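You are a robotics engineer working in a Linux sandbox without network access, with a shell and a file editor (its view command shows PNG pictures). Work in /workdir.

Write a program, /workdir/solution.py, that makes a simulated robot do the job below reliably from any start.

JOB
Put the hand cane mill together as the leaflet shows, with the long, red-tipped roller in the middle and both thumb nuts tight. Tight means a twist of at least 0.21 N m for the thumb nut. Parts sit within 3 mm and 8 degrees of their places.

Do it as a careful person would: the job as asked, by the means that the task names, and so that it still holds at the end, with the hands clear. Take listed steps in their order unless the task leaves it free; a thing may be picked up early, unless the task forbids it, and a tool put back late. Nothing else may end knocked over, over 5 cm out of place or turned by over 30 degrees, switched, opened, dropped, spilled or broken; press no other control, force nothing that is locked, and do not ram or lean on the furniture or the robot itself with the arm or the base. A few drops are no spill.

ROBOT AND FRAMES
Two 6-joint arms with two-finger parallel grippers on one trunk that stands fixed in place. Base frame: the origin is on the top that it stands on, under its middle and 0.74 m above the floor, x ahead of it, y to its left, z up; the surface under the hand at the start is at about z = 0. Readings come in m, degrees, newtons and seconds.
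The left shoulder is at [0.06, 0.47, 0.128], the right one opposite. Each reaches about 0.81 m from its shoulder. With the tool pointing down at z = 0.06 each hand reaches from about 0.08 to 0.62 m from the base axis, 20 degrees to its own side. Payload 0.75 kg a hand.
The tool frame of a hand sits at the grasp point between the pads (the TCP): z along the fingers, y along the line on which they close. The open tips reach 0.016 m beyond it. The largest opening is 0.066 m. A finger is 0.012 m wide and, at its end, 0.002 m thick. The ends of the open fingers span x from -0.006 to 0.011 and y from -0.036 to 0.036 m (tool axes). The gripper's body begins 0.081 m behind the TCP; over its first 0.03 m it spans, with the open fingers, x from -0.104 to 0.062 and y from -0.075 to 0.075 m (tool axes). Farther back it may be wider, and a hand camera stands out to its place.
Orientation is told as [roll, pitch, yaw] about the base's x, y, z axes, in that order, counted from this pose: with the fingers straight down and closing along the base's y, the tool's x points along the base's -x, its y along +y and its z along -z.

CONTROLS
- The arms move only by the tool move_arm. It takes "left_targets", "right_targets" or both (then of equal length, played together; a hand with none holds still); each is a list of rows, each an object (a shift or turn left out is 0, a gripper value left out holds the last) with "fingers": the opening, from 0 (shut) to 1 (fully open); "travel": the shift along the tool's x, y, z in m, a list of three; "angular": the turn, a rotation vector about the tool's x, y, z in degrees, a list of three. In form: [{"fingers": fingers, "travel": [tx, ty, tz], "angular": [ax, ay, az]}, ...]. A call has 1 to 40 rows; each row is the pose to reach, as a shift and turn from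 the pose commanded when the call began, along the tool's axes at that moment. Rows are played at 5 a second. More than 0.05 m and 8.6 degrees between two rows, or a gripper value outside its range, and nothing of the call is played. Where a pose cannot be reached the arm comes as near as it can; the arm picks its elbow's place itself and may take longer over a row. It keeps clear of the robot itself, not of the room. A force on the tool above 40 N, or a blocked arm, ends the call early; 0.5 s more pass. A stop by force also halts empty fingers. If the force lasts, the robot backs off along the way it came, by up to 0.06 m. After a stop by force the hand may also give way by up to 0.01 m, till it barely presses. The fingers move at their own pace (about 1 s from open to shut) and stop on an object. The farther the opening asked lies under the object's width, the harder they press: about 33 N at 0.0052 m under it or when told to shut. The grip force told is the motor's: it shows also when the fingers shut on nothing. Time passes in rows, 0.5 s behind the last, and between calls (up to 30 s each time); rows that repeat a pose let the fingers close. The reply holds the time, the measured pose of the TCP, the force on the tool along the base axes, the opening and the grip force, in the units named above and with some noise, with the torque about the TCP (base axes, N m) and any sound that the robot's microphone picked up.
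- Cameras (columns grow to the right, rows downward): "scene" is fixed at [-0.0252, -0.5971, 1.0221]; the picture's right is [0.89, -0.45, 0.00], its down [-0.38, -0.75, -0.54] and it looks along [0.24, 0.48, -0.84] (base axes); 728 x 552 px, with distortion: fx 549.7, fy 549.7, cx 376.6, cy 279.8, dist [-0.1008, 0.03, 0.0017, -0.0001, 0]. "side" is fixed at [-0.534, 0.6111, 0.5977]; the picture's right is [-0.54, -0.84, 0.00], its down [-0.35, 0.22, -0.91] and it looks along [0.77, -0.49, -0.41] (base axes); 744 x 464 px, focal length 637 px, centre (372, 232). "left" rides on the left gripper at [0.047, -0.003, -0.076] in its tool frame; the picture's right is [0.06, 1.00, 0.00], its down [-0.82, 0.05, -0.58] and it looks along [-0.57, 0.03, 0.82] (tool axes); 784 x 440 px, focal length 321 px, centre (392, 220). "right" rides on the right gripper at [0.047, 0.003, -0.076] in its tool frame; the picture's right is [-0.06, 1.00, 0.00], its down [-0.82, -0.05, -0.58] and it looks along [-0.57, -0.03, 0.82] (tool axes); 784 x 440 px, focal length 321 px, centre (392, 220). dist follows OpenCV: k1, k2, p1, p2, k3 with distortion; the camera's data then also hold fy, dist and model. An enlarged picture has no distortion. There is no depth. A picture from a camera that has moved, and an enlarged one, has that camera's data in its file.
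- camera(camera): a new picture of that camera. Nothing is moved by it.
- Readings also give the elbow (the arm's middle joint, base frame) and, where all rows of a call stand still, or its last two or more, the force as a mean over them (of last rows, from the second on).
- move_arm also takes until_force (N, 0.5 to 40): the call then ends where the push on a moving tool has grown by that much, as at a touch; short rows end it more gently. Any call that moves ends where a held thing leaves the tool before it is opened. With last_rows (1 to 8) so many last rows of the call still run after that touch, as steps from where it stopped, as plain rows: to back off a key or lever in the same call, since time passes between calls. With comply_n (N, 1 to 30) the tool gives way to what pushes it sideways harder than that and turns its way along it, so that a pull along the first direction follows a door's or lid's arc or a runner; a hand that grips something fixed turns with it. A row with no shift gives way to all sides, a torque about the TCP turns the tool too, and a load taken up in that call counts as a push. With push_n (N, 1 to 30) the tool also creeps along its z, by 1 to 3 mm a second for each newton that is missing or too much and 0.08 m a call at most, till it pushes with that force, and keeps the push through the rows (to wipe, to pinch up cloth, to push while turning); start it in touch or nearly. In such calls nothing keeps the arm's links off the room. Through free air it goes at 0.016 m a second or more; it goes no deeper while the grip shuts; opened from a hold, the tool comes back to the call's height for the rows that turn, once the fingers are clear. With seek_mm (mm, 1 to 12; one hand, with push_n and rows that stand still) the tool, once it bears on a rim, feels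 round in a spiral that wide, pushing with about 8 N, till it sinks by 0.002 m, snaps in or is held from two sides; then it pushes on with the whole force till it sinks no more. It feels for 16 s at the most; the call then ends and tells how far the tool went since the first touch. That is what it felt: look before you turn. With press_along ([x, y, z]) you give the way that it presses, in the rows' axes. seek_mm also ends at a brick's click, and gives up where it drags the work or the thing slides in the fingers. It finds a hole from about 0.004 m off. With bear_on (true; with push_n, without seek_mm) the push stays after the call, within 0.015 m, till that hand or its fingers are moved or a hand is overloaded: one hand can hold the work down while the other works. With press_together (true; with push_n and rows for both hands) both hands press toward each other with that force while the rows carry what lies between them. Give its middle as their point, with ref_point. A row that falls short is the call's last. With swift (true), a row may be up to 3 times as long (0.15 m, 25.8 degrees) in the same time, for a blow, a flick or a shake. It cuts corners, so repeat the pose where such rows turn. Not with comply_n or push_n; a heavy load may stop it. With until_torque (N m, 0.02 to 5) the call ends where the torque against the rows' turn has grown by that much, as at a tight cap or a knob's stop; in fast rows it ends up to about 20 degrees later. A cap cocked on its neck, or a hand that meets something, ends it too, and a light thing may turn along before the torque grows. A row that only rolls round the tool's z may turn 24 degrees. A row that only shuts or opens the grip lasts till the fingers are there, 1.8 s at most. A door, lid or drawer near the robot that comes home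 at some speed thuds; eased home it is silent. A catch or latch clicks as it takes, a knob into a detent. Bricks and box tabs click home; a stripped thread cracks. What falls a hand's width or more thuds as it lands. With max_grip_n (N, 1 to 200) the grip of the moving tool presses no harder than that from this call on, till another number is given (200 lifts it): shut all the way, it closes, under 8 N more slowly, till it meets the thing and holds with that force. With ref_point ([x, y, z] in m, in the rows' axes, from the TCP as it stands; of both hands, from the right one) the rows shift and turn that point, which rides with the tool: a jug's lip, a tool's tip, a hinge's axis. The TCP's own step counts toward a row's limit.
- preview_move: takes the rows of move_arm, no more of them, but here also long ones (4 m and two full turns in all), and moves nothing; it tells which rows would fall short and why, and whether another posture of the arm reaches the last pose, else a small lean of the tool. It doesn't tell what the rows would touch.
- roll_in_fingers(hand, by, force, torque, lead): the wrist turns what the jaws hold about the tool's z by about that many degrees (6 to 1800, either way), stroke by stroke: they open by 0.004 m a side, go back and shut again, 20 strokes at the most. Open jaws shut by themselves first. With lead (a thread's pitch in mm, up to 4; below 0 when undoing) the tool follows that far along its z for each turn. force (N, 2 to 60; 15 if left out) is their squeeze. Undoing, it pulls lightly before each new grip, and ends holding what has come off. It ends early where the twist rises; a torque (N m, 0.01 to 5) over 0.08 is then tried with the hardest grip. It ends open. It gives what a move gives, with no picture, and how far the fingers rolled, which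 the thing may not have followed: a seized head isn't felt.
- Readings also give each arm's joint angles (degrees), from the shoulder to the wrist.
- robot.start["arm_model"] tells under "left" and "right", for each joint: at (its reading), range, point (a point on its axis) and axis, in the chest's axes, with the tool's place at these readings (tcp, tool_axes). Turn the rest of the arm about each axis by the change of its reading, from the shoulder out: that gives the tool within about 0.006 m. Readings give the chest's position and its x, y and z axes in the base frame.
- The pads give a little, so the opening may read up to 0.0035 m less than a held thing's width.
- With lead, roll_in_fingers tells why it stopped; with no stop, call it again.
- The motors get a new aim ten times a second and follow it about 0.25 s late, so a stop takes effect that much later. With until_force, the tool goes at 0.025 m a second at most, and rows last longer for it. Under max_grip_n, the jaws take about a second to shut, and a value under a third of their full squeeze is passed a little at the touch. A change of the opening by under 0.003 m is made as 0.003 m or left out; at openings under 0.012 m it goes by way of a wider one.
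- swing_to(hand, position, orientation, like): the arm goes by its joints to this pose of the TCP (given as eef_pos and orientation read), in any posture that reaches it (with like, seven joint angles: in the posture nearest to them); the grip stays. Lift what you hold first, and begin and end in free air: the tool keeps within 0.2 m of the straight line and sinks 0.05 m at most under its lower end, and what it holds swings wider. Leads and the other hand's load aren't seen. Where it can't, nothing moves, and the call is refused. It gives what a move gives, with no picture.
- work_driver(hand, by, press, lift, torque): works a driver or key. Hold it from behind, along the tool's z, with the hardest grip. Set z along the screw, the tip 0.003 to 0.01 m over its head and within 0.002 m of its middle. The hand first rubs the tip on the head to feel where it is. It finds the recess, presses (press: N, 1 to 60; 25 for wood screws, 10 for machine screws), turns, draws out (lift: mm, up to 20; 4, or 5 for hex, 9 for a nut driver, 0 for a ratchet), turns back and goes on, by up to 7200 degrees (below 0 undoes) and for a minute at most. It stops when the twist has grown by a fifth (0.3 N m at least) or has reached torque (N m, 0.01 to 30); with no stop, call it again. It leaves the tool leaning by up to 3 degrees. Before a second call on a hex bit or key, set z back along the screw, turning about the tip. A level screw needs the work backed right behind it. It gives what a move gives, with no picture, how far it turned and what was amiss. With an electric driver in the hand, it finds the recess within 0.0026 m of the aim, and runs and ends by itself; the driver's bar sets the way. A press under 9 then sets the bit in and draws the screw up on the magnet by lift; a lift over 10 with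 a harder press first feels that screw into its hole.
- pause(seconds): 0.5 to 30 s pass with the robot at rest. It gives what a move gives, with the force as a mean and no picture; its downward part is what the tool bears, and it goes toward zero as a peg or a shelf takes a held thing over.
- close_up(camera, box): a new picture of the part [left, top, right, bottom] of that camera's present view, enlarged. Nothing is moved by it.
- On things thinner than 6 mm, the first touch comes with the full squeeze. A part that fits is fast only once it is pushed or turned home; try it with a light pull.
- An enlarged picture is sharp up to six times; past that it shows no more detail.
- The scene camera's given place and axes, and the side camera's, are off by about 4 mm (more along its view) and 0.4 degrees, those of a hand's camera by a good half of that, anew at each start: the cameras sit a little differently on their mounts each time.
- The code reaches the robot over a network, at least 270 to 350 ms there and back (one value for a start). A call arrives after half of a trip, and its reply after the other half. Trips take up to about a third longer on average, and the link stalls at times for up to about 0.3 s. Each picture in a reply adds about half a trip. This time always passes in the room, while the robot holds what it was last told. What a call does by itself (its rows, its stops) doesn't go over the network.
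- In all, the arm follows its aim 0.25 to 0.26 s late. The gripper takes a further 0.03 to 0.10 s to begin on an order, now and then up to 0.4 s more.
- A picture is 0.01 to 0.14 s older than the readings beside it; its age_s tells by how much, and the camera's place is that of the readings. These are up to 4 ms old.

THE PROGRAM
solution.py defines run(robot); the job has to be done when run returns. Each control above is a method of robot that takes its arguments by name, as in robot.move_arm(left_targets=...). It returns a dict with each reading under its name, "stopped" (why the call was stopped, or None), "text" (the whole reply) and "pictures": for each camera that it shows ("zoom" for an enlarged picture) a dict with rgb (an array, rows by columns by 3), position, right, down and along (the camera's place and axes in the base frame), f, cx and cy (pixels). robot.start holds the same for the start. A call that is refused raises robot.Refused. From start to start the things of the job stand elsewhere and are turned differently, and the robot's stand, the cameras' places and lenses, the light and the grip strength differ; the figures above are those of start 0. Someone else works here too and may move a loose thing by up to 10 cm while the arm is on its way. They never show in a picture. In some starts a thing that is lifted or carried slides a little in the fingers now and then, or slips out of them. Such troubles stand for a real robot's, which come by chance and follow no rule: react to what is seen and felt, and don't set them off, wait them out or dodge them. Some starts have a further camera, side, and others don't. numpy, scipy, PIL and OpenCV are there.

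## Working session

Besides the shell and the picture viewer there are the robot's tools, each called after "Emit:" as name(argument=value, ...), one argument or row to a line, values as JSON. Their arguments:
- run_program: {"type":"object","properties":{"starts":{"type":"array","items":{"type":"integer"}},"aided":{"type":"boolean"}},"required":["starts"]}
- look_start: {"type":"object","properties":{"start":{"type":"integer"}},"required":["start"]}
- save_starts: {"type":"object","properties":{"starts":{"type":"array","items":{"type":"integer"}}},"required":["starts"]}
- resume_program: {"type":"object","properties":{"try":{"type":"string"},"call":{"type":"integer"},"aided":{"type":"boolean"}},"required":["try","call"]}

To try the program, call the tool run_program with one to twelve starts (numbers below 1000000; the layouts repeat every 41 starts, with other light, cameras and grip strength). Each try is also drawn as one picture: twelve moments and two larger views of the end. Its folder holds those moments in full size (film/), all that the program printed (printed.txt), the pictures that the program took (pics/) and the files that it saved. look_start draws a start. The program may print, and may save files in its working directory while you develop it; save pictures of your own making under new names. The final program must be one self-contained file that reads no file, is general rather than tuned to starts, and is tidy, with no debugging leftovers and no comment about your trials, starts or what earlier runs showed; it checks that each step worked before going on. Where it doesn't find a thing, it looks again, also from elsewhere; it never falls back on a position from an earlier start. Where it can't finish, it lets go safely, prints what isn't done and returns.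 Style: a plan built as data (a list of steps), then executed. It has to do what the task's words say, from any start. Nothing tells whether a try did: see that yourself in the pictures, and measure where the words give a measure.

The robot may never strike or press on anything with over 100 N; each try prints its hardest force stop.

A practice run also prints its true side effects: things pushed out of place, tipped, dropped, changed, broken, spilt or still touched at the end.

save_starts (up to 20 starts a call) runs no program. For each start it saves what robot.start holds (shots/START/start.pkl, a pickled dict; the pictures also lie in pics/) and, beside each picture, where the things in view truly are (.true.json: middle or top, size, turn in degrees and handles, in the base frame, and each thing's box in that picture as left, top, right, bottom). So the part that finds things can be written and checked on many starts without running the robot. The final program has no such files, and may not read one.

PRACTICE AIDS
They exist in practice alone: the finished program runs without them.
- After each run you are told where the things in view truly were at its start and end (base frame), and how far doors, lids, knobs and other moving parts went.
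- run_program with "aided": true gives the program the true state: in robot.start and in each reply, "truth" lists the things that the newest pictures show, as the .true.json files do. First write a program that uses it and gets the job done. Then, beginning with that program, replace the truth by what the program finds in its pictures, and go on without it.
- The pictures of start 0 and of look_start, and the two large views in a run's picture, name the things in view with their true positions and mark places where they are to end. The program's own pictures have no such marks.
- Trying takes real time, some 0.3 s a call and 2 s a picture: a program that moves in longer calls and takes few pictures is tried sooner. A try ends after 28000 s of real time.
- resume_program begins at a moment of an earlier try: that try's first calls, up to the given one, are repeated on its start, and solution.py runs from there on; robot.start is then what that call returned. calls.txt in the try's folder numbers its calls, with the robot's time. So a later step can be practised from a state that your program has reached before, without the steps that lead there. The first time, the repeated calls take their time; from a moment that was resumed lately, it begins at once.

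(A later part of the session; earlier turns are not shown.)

```bash
cd /workdir && wc -l src/*.py && cat src/9_job.py
```

```text
    96 src/1_frames.py
   352 src/2_shapes.py
   281 src/3_vision.py
   241 src/4_arms.py
   153 src/5_world.py
   107 src/6_search.py
   249 src/7_planning.py
   220 src/8_workplace.py
   460 src/9_job.py
  2159 total
# ---------------------------------------------------------------- the job

@dataclass(frozen=True)
class Place:
    """Where a part goes in the mill."""
    name: str
    kind: Kind
    y: float                # along the mill
    seat: float             # height of the part's underside when it is home
    entry: float            # and when it first has to be lined up
    way: tuple = ((0, 0, 24), (0, 0, 4))    # how it comes there, as offsets from the entry
    on_shaft: bool = False
    slack: float = 4        # it may be let go so far above its seat, where the fingertips land
    twiddle: float = 2      # it is turned so far to and fro where it catches


@dataclass
class Hold:
    """How a part was taken up."""
    arm: Arm
    grip: Grip
    origin: Site            # where it lay, if that was on the bare table
    itinerary: Itinerary
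    tries: int = 0          # at fitting it in this grip
    mishaps: int = 0
    seen: bool = True       # whether the last look showed it in the hand

    @property
    def pose(self):
        """Of the part."""
        return self.arm.pose @ self.arm.load.in_hand

    @property
    def present_grip(self):
        return replace(self.grip, pose=inverse(self.arm.load.in_hand), cost=0)

    @property
    def steady(self):
        """Whether the part sits in the fingers much as it was taken."""
        part = self.arm.load
        corners = part.kind.shape.corners
        return distance(apply(self.grip.pose @ part.in_hand, corners), corners).max() < part.kind.play

    @property
    def fit_for_use(self):
        return self.seen and self.tries < 2


ATTEMPTS = 9
EMPTY = 5                   # fingers that shut to less than this hold nothing
HOPS = np.r_[[(0, 0)] * 2, circle(1.6, 4), circle(3.2, 6, phase=45)]
HEX_PLAY = 6.5              # the crank turns so far before its shaft follows
NUT_THREAD = 7.5            # how far a nut has to be screwed down from where it comes to rest
STROKE = 155                # the wrist rolls so far either way
TIGHT_ENOUGH, TWIST_WANTED = 0.26, 0.33     # N m


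class Job(Workplace):
    def __init__(self, robot, plan):
        parts = [step.place.kind for step in plan if step.action is Job.fit]
        super().__init__(robot, Counter([BASE, *FURNISHINGS, *parts]))
        self.robot = robot
        self.troubles = (Trouble, robot.Refused, ValueError)
        self.fitted = {}        # the part in each place that is filled
        self.hold = None
        self.failures = 0       # in the present step

    def attempt(self, step):
        """Carries a step out, trying again after trouble; tells whether it worked."""
        for self.failures in range(ATTEMPTS):
            try:
                if self.failures:
                    self.recover()
                step.action(self, *filter(None, [step.place]))
                return True
            except self.troubles as trouble:
                print(f'Trying to {step.title}: {trouble}')
        return False

    def recover(self):
        """Finds out what the hands still hold, and frees them unless there is hope of going on with it."""
        reply = self.robot.pause(seconds=1)
        for arm in self.arms:
            arm.note(reply)
            if arm.load and arm.gap < EMPTY:
                self.forget(self.release(arm))
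            if arm.shut and not arm.load:
                arm.set_gap(arm.gap + 14)
        if self.hold:
            self.hold.mishaps += 1
            if self.hold.mishaps > 2 or not self.hold.itinerary.goal:
                self.lay_back()

    def give_up(self):
        """Puts down what is held and takes the hands away."""
        with contextlib.suppress(*self.troubles):
            self.recover()
            if self.hold:
                self.lay_back()
        with contextlib.suppress(*self.troubles):
            self.clear_hands()

    # ------------------------------------------------------------ where parts go

    def seat(self, place, above=0):
        return self.base.pose @ shift(0, place.y, place.seat + above)

    def shaft(self, place):
        return next(part for other, part in self.fitted.items() if other.kind in LOOK_ALIKES and other.y == place.y)

    def goal(self, place):
        turns = np.arange(place.kind.turns) * 360 / place.kind.turns
        if place.kind in (GEAR, CRANK):
            turns = heading(inverse(self.base.pose) @ self.shaft(place).pose) + 60 * np.arange(6)
        if place.kind is CRANK:
            turns = turns[np.argsort(np.sin(np.radians(turns)))[:1]]
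        if place.kind is PLATE:
            turns += 90
        way = [self.base.pose[:3, :3] @ offset + (0, 0, place.entry - place.seat) for offset in place.way]
        return Site(self.seat(place) @ spin(Z, turns), (*way, (0, 0, place.slack - 3)), 47)

    def measure_shaft(self, place):
        """Finds how the roller that a part goes onto leans and is turned."""
        roller, top = self.shaft(place), self.seat(place, place.entry - place.seat - 8)[:3, 3]
        for slant in (18, 28, 10):
            picture = self.look(self.face(top, (125, 160, 200), slant=slant, anew=slant != 18), but=roller)
            self.world.doubt(roller, spread((0.2, 0.2, 0.3), (1, 1, 5)))
            if self.world.observe(picture, roller, thorough=True).sound:
                return
        raise Trouble('cannot make out the shaft')

    # ------------------------------------------------------------ taking up and putting down

    def choose(self, parts, goal):
        """The part, arm and grip with which a goal is most easily reached; after failures, less surely so."""
        kind = parts[0].kind
        itinerary = Itinerary(kind, goal, self.arms, self.relief(), all(part.upright for part in parts))
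        costs, poses = zip(*(itinerary.costs(table_site(kind, part.pose)) for part in parts))
        totals = itinerary.totals(np.array(costs) + RANDOM.uniform(0, 0.4 * self.failures, np.shape(costs)))
        if totals.min() == np.inf:
            raise Trouble(f'cannot get at a {kind.name}')
        part, arm, grip = np.unravel_index(totals.argmin(), totals.shape)
        return parts[part], self.arms[arm], kind.grips[grip], poses[part][arm, grip], itinerary

    def spot(self, arm, part):
        """Looks whether a part just before the hand is where it is believed to be."""
        picture = self.look(arm, but=part)
        self.world.doubt(part, ON_TABLE)
        seen = self.world.observe(picture, part, thorough=True, trusting=True).sound
        if not seen:
            self.forget(part)
        return seen

    def pick(self, parts, goal):
        """Takes up one of these parts, after a last look at it."""
        for _ in range(3):
            part, arm, grip, planned, itinerary = self.choose(parts, goal)
            self.go(arm, arm.joints_for(planned @ grip.pose @ shift(z=-BACK_OFF)))
            arm.set_gap(opening(grip))
            if not self.spot(arm, part):
                raise Trouble(f'the {part.kind.name} is not where it was')
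            origin = table_site(part.kind, part.pose)
            if alike(pose := nearest(origin.poses, planned), planned, 7, 10):
                break
        else:
            raise Trouble(f'cannot line the hand up with the {part.kind.name}')
        tool = pose @ grip.pose
        for short, pace in ((22, 8), (5, 5), (0, 3)):
            arm.glide(tool @ shift(z=-short), pace)
        centred = tool @ shift(y=-grip.aside)
        in_hand = shift(y=-(inverse(arm.pose) @ centred)[Y, 3]) @ inverse(arm.pose) @ part.pose
        arm.set_gap(0)
        if abs(arm.gap - grip.width) > 5:
            arm.set_gap(opening(grip))
            arm.back_off()
            self.forget(part)
            raise Trouble(f'missed the {part.kind.name}')
        on_table = apply(pose, part.kind.shape.corners)[:, Z].min() < 3
        self.hold = Hold(arm, replace(grip, pose=inverse(part.pose) @ centred), origin if on_table else None, itinerary)
        arm.load, part.in_hand, part.clarity = part, in_hand, 0
        self.check_load()
        arm.glide(shift(*origin.way[0]) @ tool, 5)
        self.check_load()

    def check_load(self):
        arm = self.hold.arm
        if arm.gap < EMPTY:
            raise Trouble(f'the {arm.load.kind.name} slipped out')
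        self.hold.seen = self.world.measure_load(arm.picture(self.arms))

    def bring(self, wanted):
        """Carries the held part to the start of a site's way, or a relay's; gives the site and the pose to end in."""
        arm, part = self.hold.arm, self.hold.arm.load
        for _ in range(3):
            if not self.hold.steady:
                break
            before = part.in_hand
            site, pose = self.hold.itinerary.next_stop(arm, self.hold.present_grip, wanted)
            self.go(arm, arm.joints_for(shift(*site.way[0]) @ pose @ inverse(before)))
            self.check_load()
            if alike(inverse(before), inverse(part.in_hand), 5, 5):
                return site, pose
        self.lay_back()
        raise Trouble(f'the {part.kind.name} keeps shifting in the fingers')

    def carry(self, pose, pace=5, learn=True):
        """Moves the held part straight to a pose; gives how far from it it ends."""
        arm = self.hold.arm
        arm.glide(pose @ inverse(arm.load.in_hand), pace, learn)
        if arm.gap < EMPTY:
            raise Trouble(f'the {arm.load.kind.name} slipped out')
        return self.hold.pose[:3, 3] - pose[:3, 3]

    def line_up(self, pose):
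        """Brings the underside of the held part to a pose as nearly as the joints allow."""
        arm = self.hold.arm
        for _ in range(5):
            tool = pose @ inverse(arm.load.in_hand)
            swing = (self.hold.pose[:3, 3] - arm.pose[:3, 3]) - (pose[:3, 3] - tool[:3, 3])
            swing *= np.linalg.norm(swing) < 1.5
            miss = self.carry(shift(*-swing) @ pose, 3) - swing
            if np.linalg.norm(miss[:2]) < 0.55 and abs(miss[Z]) < 1.5:
                break

    def release(self, arm):
        part = arm.load
        part.pose = arm.pose @ part.in_hand
        arm.load = part.in_hand = self.hold = None
        return part

    def let_go(self):
        arm, gap = self.hold.arm, opening(self.hold.grip)
        part = self.release(arm)
        arm.set_gap(gap)
        arm.back_off()
        return arm, part

    def put_down(self, pose):
        self.carry(shift(z=12) @ pose)
        self.line_up(shift(z=4) @ pose)
        self.carry(shift(z=-2) @ pose, 1.5, learn=False)
        arm, part = self.let_go()
        part.pose = shift(z=-apply(pose, part.kind.shape.corners)[:, Z].min()) @ pose
        self.spot(arm, part)

    def lay_back(self):
        """Lowers the hand as if the part sat in it as it was taken, so that the table rights it, and lets go."""
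        arm, grip = self.hold.arm, self.hold.grip
        tool = self.hold.itinerary.next_stop(arm, grip, self.hold.origin)[1] @ grip.pose
        overhang = max(0, -apply(tool, arm.skin)[:, Z].min())
        self.go(arm, arm.joints_for(shift(z=overhang + 25) @ tool))
        arm.glide(tool, 4, learn=False)
        part = self.let_go()[1]
        part.pose = tool @ inverse(grip.pose)
        self.forget(part)

    def set_aside(self, part):
        self.pick([part], None)
        self.put_down(self.bring(None)[1])

    def free(self, part, *obstacles):
        """Whether a hand can get at a part."""
        site, relief = table_site(part.kind, part.pose), self.relief(*obstacles)
        return any(np.isfinite(grip_costs(arm, site, part.kind.grips, part.kind, relief)[0]).any() for arm in self.arms)

    def make_room(self):
        """Moves the parts that could not be got at once the mill stands beside them."""
        for kind in (PLATE, NUT, BUSH, GEAR, CRANK):
            for part in self.loose(kind):
                if not self.free(part, (FINISHED_MILL, self.base.pose)) and self.free(part):
                    self.set_aside(part)

    def uncover(self, parts):
        """Sets their nearest neighbours aside till a hand can get at one of these parts."""
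        def gap(other):
            return min(distance(other.middle, part.middle) for part in parts)

        for _ in range(3):
            if any(map(self.free, parts)):
                return
            neighbours = sorted((other for other in self.unfitted() if other not in parts and gap(other) < 130), key=gap)
            if not (neighbour := next(filter(self.free, neighbours), None)):
                return
            self.set_aside(neighbour)

    # ------------------------------------------------------------ fitting

    def fit(self, place):
        """Gets a part to its place, handing it on by way of the table where needed, and puts it in."""
        if place.on_shaft and not self.hold:
            self.measure_shaft(place)
        for _ in range(8):
            if not self.hold:
                parts = self.loose(place.kind)
                parts = [part for part in parts if distance(part.pose[:2, 3], self.seat(place)[:2, 3]) < 30] or parts
                self.uncover(parts)
                self.pick(parts, self.goal(place))
            goal = self.goal(place)
            site, pose = self.bring(goal if self.hold.fit_for_use else self.hold.origin)
            if site is not goal:
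                self.put_down(pose)
            elif self.hold.fit_for_use:
                break
        else:
            raise Trouble(f'cannot get a {place.kind.name} to the mill')
        self.hold.tries += 1
        self.insert(place, pose)
        seat = self.seat(place) @ spin(Z, -90)
        if place.kind is CRANK:
            for past in (math.copysign(HEX_PLAY, heading(inverse(self.hold.pose) @ seat)), 0):
                self.carry(shift(z=1) @ seat @ spin(Z, past), learn=False)
        arm, part = self.let_go()
        if place.kind in (BUSH, GEAR):
            self.press(arm, place)
        self.confirm(arm, part, seat)
        part.fitted, self.fitted[place] = True, part

    def insert(self, place, pose):
        """Lowers the held part home; wherever it catches, lifts it a little and weaves it past."""
        top, aside = place.entry - place.seat, np.zeros(3)
        for offset in self.goal(place).way[1:-2]:
            self.carry(shift(*offset) @ pose)
        if len(place.way) > 2:
            self.check_load()
        home = nearest(self.goal(place).poses, pose)
        if place.on_shaft:
            aside[:2] = (apply(self.shaft(place).pose, (0, 0, place.entry - ROLLER_SEAT))[0] - home[:3, 3])[:2]

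        def level(height, offset):
            return shift(*offset, height) @ shift(*aside * np.clip(height / top, 0, 1)) @ home

        height, grip = top + 4, self.hold.present_grip
        for hop, offset in enumerate(HOPS):
            self.line_up(level(height, offset))
            if hop:
                self.weave(level(height - 1, offset), min(10, height + 3), place.twiddle)
                height = self.hold.pose[Z, 3] - home[Z, 3]
            while True:
                aim = max(height - 11, -4)
                reached = aim + self.carry(level(aim, offset), 2.5, learn=False)[Z]
                if reached < 1.5 or reached > height - 2:
                    break
                height = reached
            self.check_load()
            *miss, height = self.hold.pose[:3, 3] - home[:3, 3]
            if height < place.slack + 2.5 and np.hypot(*miss) < 6 and lean(self.hold.pose) < 8:
                return
            if reached < place.slack or not alike(grip.pose, self.hold.present_grip.pose, 7, 18):
                break
            height += 4
        raise Trouble(f'the {place.kind.name} will not go home')

    def weave(self, pose, depth, degrees):
        """Lowers the held part from a pose, moving and turning it to and fro."""
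        arm, time = self.hold.arm, np.linspace(0, 1, 31)
        x, y, turn = np.sin(2 * np.pi * np.outer((4, 5, 3), time))
        poses = shift(2.4 * x, 2.4 * y, -depth * time) @ pose @ spin(Z, degrees * turn)
        arm.play(arm.joints_for(poses @ inverse(arm.load.in_hand)), learn=False)

    def press(self, arm, place):
        """Pushes a part down its shaft with the fingertips."""
        corners, tool = place.kind.shape.corners, arm.pose
        top = self.seat(place, corners[distance(corners[:, :2], 0) < 20, Z].max())[:3, 3]
        tool[:3, 3] = top - 16 * tool[:3, Z] + (0, 0, FINGERTIP * abs(tool[Z, X]))
        if arm.reaches(shift(z=(12, -7)) @ tool).all():
            arm.glide(shift(z=12) @ tool, 4)
            arm.set_gap(19)
            arm.glide(shift(z=-7) @ tool, 2.5, learn=False)
            arm.glide(shift(z=12) @ tool, 4)
            arm.set_gap(44)
            arm.back_off()

    def confirm(self, arm, part, seat):
        """Looks whether a part sits on its seat, from other sides if the first look does not show that."""
        expected, seen = shift(*seat[:3, 3]) @ spin(Z, heading(part.pose)), None
        for slant in (None, 25, 12):
            part.pose = expected
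            if slant:
                arm = self.face(part.middle, np.array((130, 180, 240)) + part.kind.shape.radius, slant=slant, anew=True)
            picture = self.look(arm, but=part)
            self.world.doubt(part, spread((0.7, 0.7, 2.5), (1.5, 1.5, 4)))
            if self.world.observe(picture, part, thorough=part.fitted).sound:
                seen = part.pose
                if alike(seen, seat if part.kind is CRANK else shift(*seat[:3, 3]) @ spin(Z, heading(seen)), 3.3, 6):
                    return
        if seen is not None:
            part.pose = seen
        elif not part.fitted:
            self.forget(part)
        raise Trouble(f'the {part.kind.name} does not sit as it should')

    def tighten(self, place):
        """Spins a nut down its stud with a light grip, then twists it tight with a firm one."""
        nut, seat = self.fitted[place], self.seat(place, -NUT_THREAD)
        tools = seat @ shift(z=24) @ DOWNWARD @ spin(Z, np.arange(0, 360, 15))
        postures = [(arm, arm.joints_for(tools @ shift(z=-30))) for arm in self.arms]
        arm, joints = min(postures, key=lambda pair: pair[0].strain(pair[1]).min())
        start = np.argmin(np.abs(arm.side * joints[:, 5] + STROKE))
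        if not arm.reaches(tools[start]):
            raise Trouble('cannot reach the nut from above')
        self.go(arm, joints[start])
        arm.set_gap(44)
        for _ in range(2):
            arm.glide(tools[start], 4)
        for _ in range(12):
            if arm.roll_to(0, STROKE, until_torque=0.12, max_grip_n=11) is None:
                break
            arm.roll_to(44, -STROKE)
        arm.roll_to(44, -70)
        friction, twist = arm.roll(44, 10) or 0, 0
        for _ in range(10):
            twist = max(twist, (arm.roll(0, 2.5, max_grip_n=200) or 0) - max(friction, 0))
            if twist > TWIST_WANTED:
                break
        arm.set_gap(44)
        arm.back_off()
        if twist < TIGHT_ENOUGH:
            raise Trouble(f'the nut took only {twist:.2f} N m')
        self.confirm(arm, nut, seat)


@dataclass(frozen=True)
class Step:
    title: str
    action: callable
    place: Place = None


SHAFTS = (('middle', 0, LONG, LONG_ROLLER), ('left', PITCH, SHORT, SHORT_ROLLER), ('right', -PITCH, SHORT, SHORT_ROLLER))
STUDS = (('left', STUD_Y), ('right', -STUD_Y))
ROLLERS = [Place(f'{side} roller', kind, y, ROLLER_SEAT, BEARING_TOP, ((-48, y / 10, 22), (0, y / 16, 8), (0, 0, 4)))
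           for side, y, kind, _ in SHAFTS]
TUBES = [Place(f'{side} spacer tube', TUBE, y, TUBE_SEAT, STUD_TOP) for side, y in STUDS]
BRIDGE = Place('bridge plate', PLATE, 0, PLATE_SEAT, STUD_TOP, ((0, 0, 52), (0, 0, 36), (0, 0, 4)), slack=1)
NUTS = [Place(f'{side} thumb nut', NUT, y, PLATE_TOP + NUT_THREAD, STUD_TOP) for side, y in STUDS]
BUSHES = [Place(f'{side} bush', BUSH, y, BUSH_SEAT, ROLLER_SEAT + length, on_shaft=True, slack=7)
          for side, y, _, length in SHAFTS]
GEARS = [Place(f'{side} gear', GEAR, y, GEAR_SEAT, ROLLER_SEAT + length, on_shaft=True, twiddle=11)
         for side, y, _, length in SHAFTS]
HANDLE = Place('crank', CRANK, 0, CRANK_SEAT, ROLLER_SEAT + LONG_ROLLER, on_shaft=True, twiddle=11)

PLAN = [
    Step('find the base', Job.find_mill),
    Step('find the parts', Job.survey),
    Step('make room round the mill', Job.make_room),
    *(Step(f'fit the {place.name}', Job.fit, place) for place in (*ROLLERS, *TUBES, BRIDGE)),
    *(Step(f'{action.__name__} the {place.name}', action, place) for place in NUTS for action in (Job.fit, Job.tighten)),
    *(Step(f'fit the {place.name}', Job.fit, place) for place in (*BUSHES, *GEARS, HANDLE)),
    Step('take the hands away', Job.clear_hands),
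]


def run(robot):
    job = Job(robot, PLAN)
    for index, step in enumerate(PLAN):
        if not job.attempt(step):
            job.give_up()
            print('Not done:', '; '.join(left.title for left in PLAN[index:]))
            return
    print('The mill is together.')
```

```bash
cd /workdir && cat src/8_workplace.py
```

```text
# ---------------------------------------------------------------- moving about and looking round

PARKED = np.array([-35, -38, 112, 0, 106, 0.])
MILL_AREA = (120, 560, -450, 450)
SCAN_POINTS = [(x, side * y, 0) for side in (1, -1) for x, y in ((150, 700), (470, 680), (480, 350), (160, 200))]
FURNISHINGS, LOOK_ALIKES = (LEAFLET, BLOCK), (SHORT, LONG)
EASY_TO_SEE, HARD_TO_SEE = (PLATE, CRANK, BUSH, GEAR, TUBE), (NUT, SHORT, LONG)
CALIBRATION_VIEWS = ((0, 20), (80, 15), (150, 25), (60, 40), (-70, 20), (-20, 35))    # wrist roll, slant


class Workplace:
    """The arms, the cameras, and the things of the inventory as far as they have been found."""

    def __init__(self, robot, inventory):
        self.arms = [Arm(robot, name) for name in ('left', 'right')]
        self.cameras = [Camera(robot, name) for name in ('scene', 'side') if name in robot.start['pictures']]
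        self.world = World(self.arms + self.cameras)
        self.inventory, self.base, self.pictures = inventory, None, []
        self.leads = []     # things that may be there, each with the radius in which to look

    def missing(self):
        return self.inventory - Counter(thing.kind for thing in self.world.things)

    def relief(self, *more):
        solids = self.world.solids() + list(more)
        for leaflet in self.world.of_kind(LEAFLET):
            behind = apply(leaflet.pose, (0, 96, 0))[0, X]
            solids.append((WALL, shift(10 * round(behind / 10))))
        return Relief(solids, max((kind.shape.corners[:, Z].max() + 20 for kind in self.missing()), default=0))

    def go(self, arm, joints):
        """Takes an arm to a posture through free air, with the other one out of the way."""
        for other in self.arms:
            if other is not arm:
                self.park(other)
        self.follow_route(arm, joints)

    def follow_route(self, arm, joints):
        relief = self.relief()
        depth = -relief.clearances(apply(arm.pose, arm.skin), TIGHT)[0]
        clear = shift(z=min(depth + 8, 100)) @ arm.pose
        if depth > 0 and arm.reaches(clear):
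            arm.glide(clear, 4, learn=False)
        if arm.astray:
            arm.regain_aim()
        for via in route(arm, joints, relief):
            arm.travel(via)

    def park(self, arm):
        if np.abs(arm.joints - PARKED).max() > 6:
            self.follow_route(arm, PARKED)

    def clear_hands(self):
        for arm in self.arms:
            self.park(arm)

    def face(self, point, ranges, arms=None, **wishes):
        """Brings a free hand's camera to bear on a point, and gives that arm."""
        relief = self.relief()
        views = [(*viewpoint(arm, point, relief, ranges, **wishes), arm) for arm in arms or self.arms if not arm.load]
        _, joints, arm = min(views, key=lambda view: view[0])
        if joints is None:
            raise Trouble(f'no view of {np.round(point)}')
        self.go(arm, joints)
        if arm.gap < FULL_GAP - 2:
            arm.set_gap(FULL_GAP)
        return arm

    def look(self, camera, but=None):
        """A new picture, with the landmarks in it learnt from."""
        picture = camera.picture(self.arms)
        self.world.learn(picture, but)
        return picture

    def close_up(self, whole, point, radius):
        """A new picture, by the camera of a whole one, of what lies round a point; None if out of view."""
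        point = apply(inverse(whole.view), point)[0]
        if not whole.shows(point, -40):
            return None
        half = whole.size / 2 * np.clip(2 * radius * whole.focal / point[Z] / whole.size[X], 1 / 6, 1)
        middle = np.clip(whole.pixels(point), half, whole.size - half)
        return whole.camera.picture(self.arms, [*(middle - half), *(middle + half)])

    def fixed_views(self, points, radius):
        """Close-ups of these points by the fixed cameras, with the arms out of the way."""
        self.clear_hands()
        wholes = [camera.picture(self.arms) for camera in self.cameras]
        return list(filter(None, (self.close_up(whole, point, radius) for whole in wholes for point in points)))

    def hand_views(self, points, radius=None):
        """Pictures of these points from above, or close-ups of what lies within a radius of them."""
        for point in points:
            with contextlib.suppress(Trouble):
                whole = self.look(self.face(point, (330, 380, 450, 540) if radius else (380, 330, 450, 540), anew=True))
                yield radius and self.close_up(whole, point, radius) or whole

    # ------------------------------------------------------------ finding things

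    def find_mill(self):
        """Finds the base, by which everything else is measured, and calibrates the arms on it."""
        self.clear_hands()
        fixed = [camera.picture(self.arms) for camera in self.cameras]
        for picture in itertools.chain(fixed, self.hand_views([(300, y, 0) for y in (0, 200, -200)])):
            spots = likely_spots(BASE, MILL_AREA, self.relief(), [picture], 0)
            for guess in candidates(self.world, [picture], [Raster.covering(BASE, IDENTITY, spots)], 5):
                self.base = self.world.add(guess, spread((15, 15, 0.05), (0.01, 0.01, 3)))
                zoomed = self.close_up(picture, guess.middle, 260)
                if zoomed and self.world.observe(zoomed, guess).sound and self.calibrate():
                    return
                self.world = World(self.arms + self.cameras)
        raise Trouble('cannot find the base of the mill')

    def calibrate(self):
        """Shows the base to each camera, to those on the hands from several postures; tells if they saw it."""
        for picture in self.fixed_views([self.base.middle], 260):
            self.world.learn(picture)
        self.pictures = []
        for arm in self.arms:
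            seen = 0
            for roll, slant in CALIBRATION_VIEWS:
                self.face(apply(self.base.pose, (0, 0, 30))[0], (300, 360, 430), [arm], slant=slant, roll=roll)
                self.pictures.append(arm.picture(self.arms))
                seen += self.world.observe(self.pictures[-1], self.base).sound
            if seen < 0.6 * len(CALIBRATION_VIEWS):
                return False
        return True

    def scan(self):
        """Pictures of the whole table."""
        pictures = list(self.hand_views(SCAN_POINTS + RANDOM.uniform(-30, 30, (len(SCAN_POINTS), 3)) * (1, 1, 0)))
        return pictures + self.fixed_views([(x, y, 0) for x in (170, 480) for y in (-520, 0, 520)], 400)

    def survey(self):
        """Finds the rest of the inventory; furnishings that two scans do not show are taken to be absent."""
        pictures, self.pictures = self.pictures, []
        for _ in range(2):
            if any(kind in FURNISHINGS for kind in self.missing()) or not pictures:
                pictures += self.scan()
                self.search_table(pictures, FURNISHINGS, usual_only=True)
        self.inventory -= Counter(kind for kind in self.missing() if kind in FURNISHINGS)
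        for kinds in (EASY_TO_SEE, HARD_TO_SEE):
            self.search_table(pictures, kinds, usual_only=True)
        self.follow_leads()
        self.search_table(pictures, self.missing())
        self.follow_leads()
        if self.missing():
            self.search_table(self.scan(), self.missing())
            self.follow_leads()

    def unfitted(self, *kinds):
        """The parts found that are still to be fitted: those of these kinds, or all."""
        return [thing for thing in self.world.things
                if thing.kind.grips and not thing.fitted and (thing.kind in kinds or not kinds)]

    def loose(self, kind):
        """The parts of a kind that are still to be fitted, after looking for those that have gone astray."""
        for part in self.unfitted():
            if part.misses > 1:
                self.forget(part)
        self.follow_leads()
        if not self.unfitted(kind):
            self.search_table(self.scan(), self.missing())
            self.follow_leads()
        if not self.unfitted(kind):
            raise Trouble(f'cannot find a {kind.name}')
        return self.unfitted(kind)

    def guesses(self, pictures, kinds, region, usual_only=False):
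        """What the pictures may show of these kinds, skipping what the things found meanwhile rule out."""
        relief, rasters = self.relief(), []
        for kind in kinds:
            highest = 0 if usual_only and kind is not TUBE else 130
            spots = likely_spots(kind, region, relief, pictures, highest)
            rests = kind.rests[:1] if usual_only and kind not in LOOK_ALIKES else kind.rests
            rasters += [Raster.covering(kind, rest, spots) for rest in rests]
        close = region is not TABLE
        found = candidates(self.world, pictures, rasters, 3 if close else 5, close)
        return itertools.filterfalse(self.world.occupied, found)

    def search_table(self, pictures, kinds, usual_only=False):
        """Takes up what the pictures show beyond doubt, and notes the rest as leads."""
        for guess in self.guesses(pictures, [kind for kind in kinds if self.missing()[kind]], TABLE, usual_only):
            margin = guess.clarity - guess.kind.seen
            if not self.missing()[guess.kind]:
                continue
            if guess.kind in FURNISHINGS:
                if margin > 0:
                    self.world.add(guess)
            elif margin > 0.08 and guess.upright and guess.kind not in LOOK_ALIKES:
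                self.world.add(guess)
            elif margin > -0.45 * guess.kind.seen:
                self.leads.append((guess, 60))

    def forget(self, thing):
        """Takes a thing that is not where it was for missing."""
        self.world.things.remove(thing)
        self.leads.append((thing, 150))

    def follow_leads(self):
        """Looks closely, from several sides, at each place where a missing thing may be."""
        searched = []
        while self.leads:
            lead, radius = self.leads.pop(0)
            kinds = LOOK_ALIKES if lead.kind in LOOK_ALIKES else (lead.kind,)
            x, y, _ = lead.middle
            if any(self.missing()[kind] for kind in kinds) and (radius > 60 or not self.world.occupied(lead)) \
                    and not any(kinds == other and distance((x, y), spot) < 35 for other, spot in searched):
                searched.append((kinds, (x, y)))
                size = radius + lead.kind.shape.radius
                pictures = list(self.hand_views([(x, y, 20)] * 2, size)) + self.fixed_views([(x, y, 20)], size)
                for guess in self.guesses(pictures, kinds, (x - radius, x + radius, y - radius, y + radius)):
                    if guess.clarity > guess.kind.seen:
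                        self.world.add(guess)
                self.drop_surplus(kinds)

    def drop_surplus(self, kinds):
        """Where more of a kind have been found than there are, gives up those least clearly seen."""
        for kind in kinds:
            while len(self.world.of_kind(kind)) > self.inventory[kind]:
                self.world.things.remove(min(self.unfitted(kind), key=lambda part: part.clarity))
```

```bash
cd /workdir && cat src/7_planning.py
```

```text
# ---------------------------------------------------------------- planning

TIGHT, ROOMY, WIDE = 2, 7, 18   # margins round obstacles


class Relief:
    """The height of all that stands on the table; things not yet found may reach up to `unknown`."""
    CELL, CORNER, CELLS = 2, np.array([-300, -1200]), np.array([650, 1200])

    def __init__(self, solids, unknown=0):
        self.height, self.unknown, self.levels = np.zeros(self.CELLS, np.float32), unknown, {}
        for shape, pose in solids:
            for box, height in self.tops(shape, pose.round(3).tobytes()):
                self.height[box] = np.maximum(self.height[box], height)

    @classmethod
    def tops(cls, shape, pose_bytes):
        """For each solid of a shape, the cells under it and its height over them."""
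        pose = np.frombuffer(pose_bytes).reshape(4, 4)
        back, tops = inverse(pose), []
        for solid, planes in zip(shape.solids, shape.planes):
            cells = cls.cells(apply(pose, solid.points))
            box = tuple(slice(low, high + 1) for low, high in zip(cells.min(0), cells.max(0)))
            places = np.moveaxis(np.mgrid[box], 0, -1) * cls.CELL + cls.CORNER
            enter, leave = pierce(planes, apply(back, np.insert(places, Z, 2000, -1)), -back[:3, Z])
            tops.append((box, np.where(leave > enter, 2000 - enter, 0).reshape(places.shape[:2])))
        return tops

    @classmethod
    def cells(cls, points):
        return np.clip(((points[..., :2] - cls.CORNER) / cls.CELL + 0.5).astype(int), 0, cls.CELLS - 1)

    def clearances(self, points, *margins):
        """For each margin and set of points, how far the lowest is above things grown by the margin."""
        cells = self.cells(points) @ (self.CELLS[Y], 1)
        for margin in margins:
            if margin not in self.levels:
                disc = cv2.getStructuringElement(cv2.MORPH_ELLIPSE, (2 * round(margin / self.CELL) + 1,) * 2)
                self.levels[margin] = cv2.dilate(self.height, disc).ravel() + (WIDE if margin == WIDE else 0.3)
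        return [(points[..., Z] - self.levels[margin][cells]).min(-1) for margin in margins]

    def touches(self, points, margin):
        return self.clearances(points, margin)[0] < 0

    def floor(self, spots):
        """Height of the level ground at each spot."""
        return cv2.morphologyEx(self.height, cv2.MORPH_OPEN, np.ones((9, 9), np.uint8))[tuple(self.cells(spots).T)]

    def room(self, spots):
        """How far each spot is from anything."""
        room = cv2.distanceTransform((self.height < 1).astype(np.uint8), cv2.DIST_L2, 5)
        return room[tuple(self.cells(spots).T)] * self.CELL


def forearm_points(arm, joints):
    """Points along the underside of the forearm."""
    elbow, wrist, _ = arm.links(joints)
    share = np.linspace(0, 1, 8)[:, None]
    line = elbow[..., None, :3, 3] * share + wrist[..., None, :3, 3] * (1 - share)
    return line + arm.shoulder[:3, 3] - (0, 0, 25)


def opening(grip):
    return min(FULL_GAP, grip.width + 18)


@dataclass(eq=False)
class Site:
    """Where a part lies or is to go."""
    poses: np.ndarray       # of the part, all as good as each other
    way: tuple              # offsets through which it is carried there, or away backwards
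    max_tilt: float = 53

    @property
    def track(self):
        """The way, with more points where it runs sideways."""
        legs = [np.linspace(a, b, int(distance(a[:2], b[:2]) / 12) + 1, endpoint=False) for a, b in zip(self.way, self.way[1:])]
        return np.concatenate([*legs, self.way[-1:]])


def table_site(kind, pose):
    return Site(pose @ spin(Z, np.arange(kind.turns) * 360 / kind.turns), ((0, 0, 32), (0, 0, 0)))


def grip_costs(arm, site, holds, kind, relief):
    """For each grip, how awkward it is at a site (infinite if impossible), and the site's best pose."""
    tools = site.poses[:, None] @ np.array([grip.pose for grip in holds])
    tilt, slope = 180 - lean(tools), np.abs(90 - lean(tools, Y))
    costs = (tilt / kind.easy_tilt) ** 2 + (slope / 10) ** 2 + [grip.cost for grip in holds]
    for bump in arm.bumps:
        costs += 4 * ((distance(tools[..., :3, 3], bump[:3, 3]) < 45) & (tools[..., :3, Z] @ bump[:3, Z] > 0.94))
    costs[(tilt > site.max_tilt) | (slope > 25) | (lean(site.poses)[:, None] > [grip.max_lean for grip in holds])] = np.inf
    ways = np.stack([shift(*offset) @ tools for offset in site.track]
                    + [shift(*site.way[-1]) @ tools @ shift(z=-BACK_OFF * share) for share in (0.4, 1)], 2)
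    usable, joints = np.isfinite(costs), np.zeros(ways.shape[:3] + (6,))
    joints[usable] = arm.joints_for(ways[usable])
    costs += (0.5 * arm.strain(joints).max(2) + 0.05 * (joints[..., 0, 5] / 90) ** 2
              + (np.maximum(60 - joints[..., 2].min(2), 0) / 14) ** 2)
    costs[~(np.ptp(joints[..., 5], axis=2) < 90) | np.isnan(costs)] = np.inf
    for column, grip in enumerate(holds):
        skin, unchecked = hand_skin(opening(grip), 7), np.isfinite(costs[:, column])
        while unchecked[row := costs[:, column].argmin()]:
            points, unchecked[row] = apply(ways[row, column], skin), False
            if relief.touches(points, TIGHT).any() or relief.touches(forearm_points(arm, joints[row, column]), WIDE).any():
                costs[row, column] = np.inf
            else:
                costs[row, column] += 0.6 * relief.touches(points[:, skin[:, Z] < 0], ROOMY).any()
                costs[row, column] += arm.crowding(joints[row, column, -3], skin)
    return costs.min(0), site.poses[costs.argmin(0)]


def relay_sites(kind, rests, arms, relief):
    """Free places where a part can be put down, to be taken by the other hand or another way."""
    spots = np.mgrid[130:520:10, -520:521:10].reshape(2, -1).T
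    room, offsets = relief.room(spots), np.array([spots - arm.shoulder[:2, 3] for arm in arms])
    reach, waist = np.linalg.norm(offsets, axis=2), np.abs(np.degrees(np.arctan2(offsets[..., Y], offsets[..., X])))
    shared = (np.maximum(reach - 520, 0) + 8 * np.maximum(waist - 71, 0)).max(0)
    own = np.abs(reach - 420) + 3 * np.maximum(waist - 45, 0)
    sites = []
    for rest in rests:
        size = sweep(kind, rest)
        turns = range(0, 360, 30) if lean(rest) > 1 or kind.turns < 6 else (0,)
        for demerit, count in ((shared, 6 if len(turns) == 1 else 3), (own[0], 1), (own[1], 1)):
            order = np.argsort(demerit - 1.5 * np.minimum(room - size, 45))
            order = order[room[order] > size + 12]
            for spot in spots[order[thinned(spots[order], 45, count)]]:
                sites += [table_site(kind, shift(*spot) @ spin(Z, turn) @ rest) for turn in turns]
    return sites


HANDING_ON = 1.2    # cost of putting a part down and taking it again


class Itinerary:
    """What it costs to get a part to a goal, straight or by way of the table; with no goal, to any free place."""

    def __init__(self, kind, goal, arms, relief, upright):
        self.kind, self.goal, self.arms, self.relief = kind, goal, arms, relief
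        self.rests = (IDENTITY,) if upright else (IDENTITY, *resting(kind.shape, 90))

    def costs(self, site):
        """For each arm and grip, the cost of holding the part at a site, and its best pose there."""
        costs, poses = zip(*(grip_costs(arm, site, self.kind.grips, self.kind, self.relief) for arm in self.arms))
        return np.array(costs), np.array(poses)

    def direct(self):
        """The cost of fitting it, for each arm and grip."""
        return self.costs(self.goal)[0] if self.goal else np.full((len(self.arms), len(self.kind.grips)), np.inf)

    def relays(self):
        """Sites on the table, the costs of each arm and grip there, and the cost from there on."""
        sites = relay_sites(self.kind, self.rests, self.arms, self.relief)
        table = np.array([self.direct] + [self.costs(site)[0] for site in sites])
        onward = np.r_[0, np.full(len(sites), np.inf if self.goal else 0)]
        for _ in range(3 if self.goal else 0):
            onward[1:] = HANDING_ON + (table[1:] + (table + onward[:, None, None]).min(0)).min((1, 2))
        return sites, table[1:], onward[1:]

    def totals(self, start):
        """The cost of the whole way, given that of holding the part first, for each arm and grip."""
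        if (start + self.direct).min() < start.min() + HANDING_ON:
            return start + self.direct
        _, table, onward = self.relays
        return start + np.minimum(self.direct, (table + onward[:, None, None]).min(0, initial=np.inf))

    def next_stop(self, arm, grip, wanted):
        """The site to which a part in this grip had best go, the one wanted or a relay, and its pose there.

        A part that has slid far up the fingers is let go a little above the table.
        """
        def option(site, onward=0):
            costs, poses = grip_costs(arm, site, [grip], self.kind, self.relief)
            return costs[0] + onward, site, poses[0]

        best = option(wanted) if wanted else (np.inf,)
        for bearable, drop in ((HANDING_ON, 0), (1e9, 6), (1e9, 12)):
            if best[0] > bearable:
                sites, _, onward = self.relays
                sites = [replace(site, poses=shift(z=drop) @ site.poses) for site in sites]
                best = min([best, *map(option, sites, np.minimum(onward, 99))], key=lambda option: option[0])
        if best[0] == np.inf:
            raise Trouble(f'nowhere to put the {self.kind.name}')
        return best[1:]


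def route(arm, goal, relief):
    """Postures through which the arm, with what it holds, gets clear to the goal posture."""
    skin, hand = arm.skin, len(hand_skin(round(arm.gap), 14))

    def length(a, b):
        return np.linalg.norm((b - a) * JOINT_LEVER, axis=-1)

    def price(a, b):
        count = int(length(a, b) / 10) + 1
        joints = a + (b - a) * ((np.arange(count) + 0.5) / count)[:, None]
        points = apply(arm.pose_at(joints), skin)
        tight, roomy, wide = np.less(relief.clearances(points, TIGHT, ROOMY, WIDE), 0)
        lowest = points[:, :hand, Z].min(1)
        risk = (1000 * tight + 15 * roomy + 5 * wide + 15 * relief.touches(forearm_points(arm, joints), WIDE)
                + 0.8 * (lowest < 160) + 30 * (lowest < relief.unknown))
        return length(a, b) * (1 + risk.mean()) + 25

    def vias(end):
        tool, waist = arm.pose_at(end), spin(Z, arm.side * end[0])
        poses = [shift(*(tool[:3, 3] + waist[:3, :3] @ (-inward, 0, up))) @ waist @ spin(Y, -tilt) @ waist.T
                 @ shift(*-tool[:3, 3]) @ tool for up, inward, tilt in
                 itertools.product((0, 35, 75, 125, 180), (0, 50, 110, 180), (0, 22))][1:]
        joints = arm.joints_for(np.array(poses))
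        joints = joints[np.isfinite(arm.strain(joints))]
        return [(end, 0)] + [(via, price(end, via)) for via in joints]

    pairs = sorted(((first[1] + last[1] + length(first[0], last[0]), first, last)
                    for first, last in itertools.product(vias(arm.joints), vias(goal))), key=lambda pair: pair[0])
    hemmed_in = relief.touches(apply(arm.pose, skin), TIGHT)
    best, best_price = None, np.inf if hemmed_in else 7000 + pairs[0][0] + 2 * length(arm.joints, goal)
    for bound, (first, out), (last, back) in pairs[:400]:
        if bound > best_price:
            break
        total = out + back + price(first, last)
        if total < best_price:
            best, best_price = [first] * bool(out) + [last] * bool(back) + [goal], total
    if best is None:
        raise Trouble(f'no free way for the {arm.name} arm')
    return best


def viewpoint(arm, point, relief, ranges, slant=15, roll=None, anew=False):
    """Cost and posture of the best view of a point, about `slant` off the vertical, if asked from a new side."""
    yaw, tilt, reach = np.array(list(itertools.product(range(0, 360, 15), (-20, 0, 15, 30, 45), ranges))).T
    spot = arm.mount[:3, 3] + reach[:, None] * spin(Y, -14)[:3, Z]
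    turn = spin(Z, yaw + RANDOM.uniform(0, 15)) @ spin(Y, tilt) @ DOWNWARD
    turn = np.concatenate([turn, turn @ spin(Z, 180), turn @ spin(Z, 90), turn @ spin(Z, -90)])
    tools = shift(*point) @ turn @ np.tile(shift(*-spot.T), (4, 1, 1))
    joints = arm.joints_for(tools)
    costs = (arm.strain(joints) + ((180 - lean(tools @ spin(Y, -14)) - slant) / 20) ** 2
             + np.tile(reach / ranges[0], 4) + np.linalg.norm((joints - arm.joints) * JOINT_LEVER, axis=1) / 600)
    if anew:
        costs += 3 * (distance((tools @ arm.mount)[:, :3, 3], (arm.pose @ arm.mount)[:3, 3]) < 0.4 * reach.min())
    if roll is not None:
        costs += ((joints[:, 5] - roll) / 25) ** 2
    costs[~(tools[:, Z, 3] > relief.unknown + 16 + WIDE) | np.isnan(costs)] = np.inf
    for i in np.argsort(costs)[:min(60, np.isfinite(costs).sum())]:
        points = np.r_[apply(tools[i], hand_skin(FULL_GAP, 14)), forearm_points(arm, joints[i])]
        if not relief.touches(points, WIDE):
            return costs[i], joints[i]
    return np.inf, None
```

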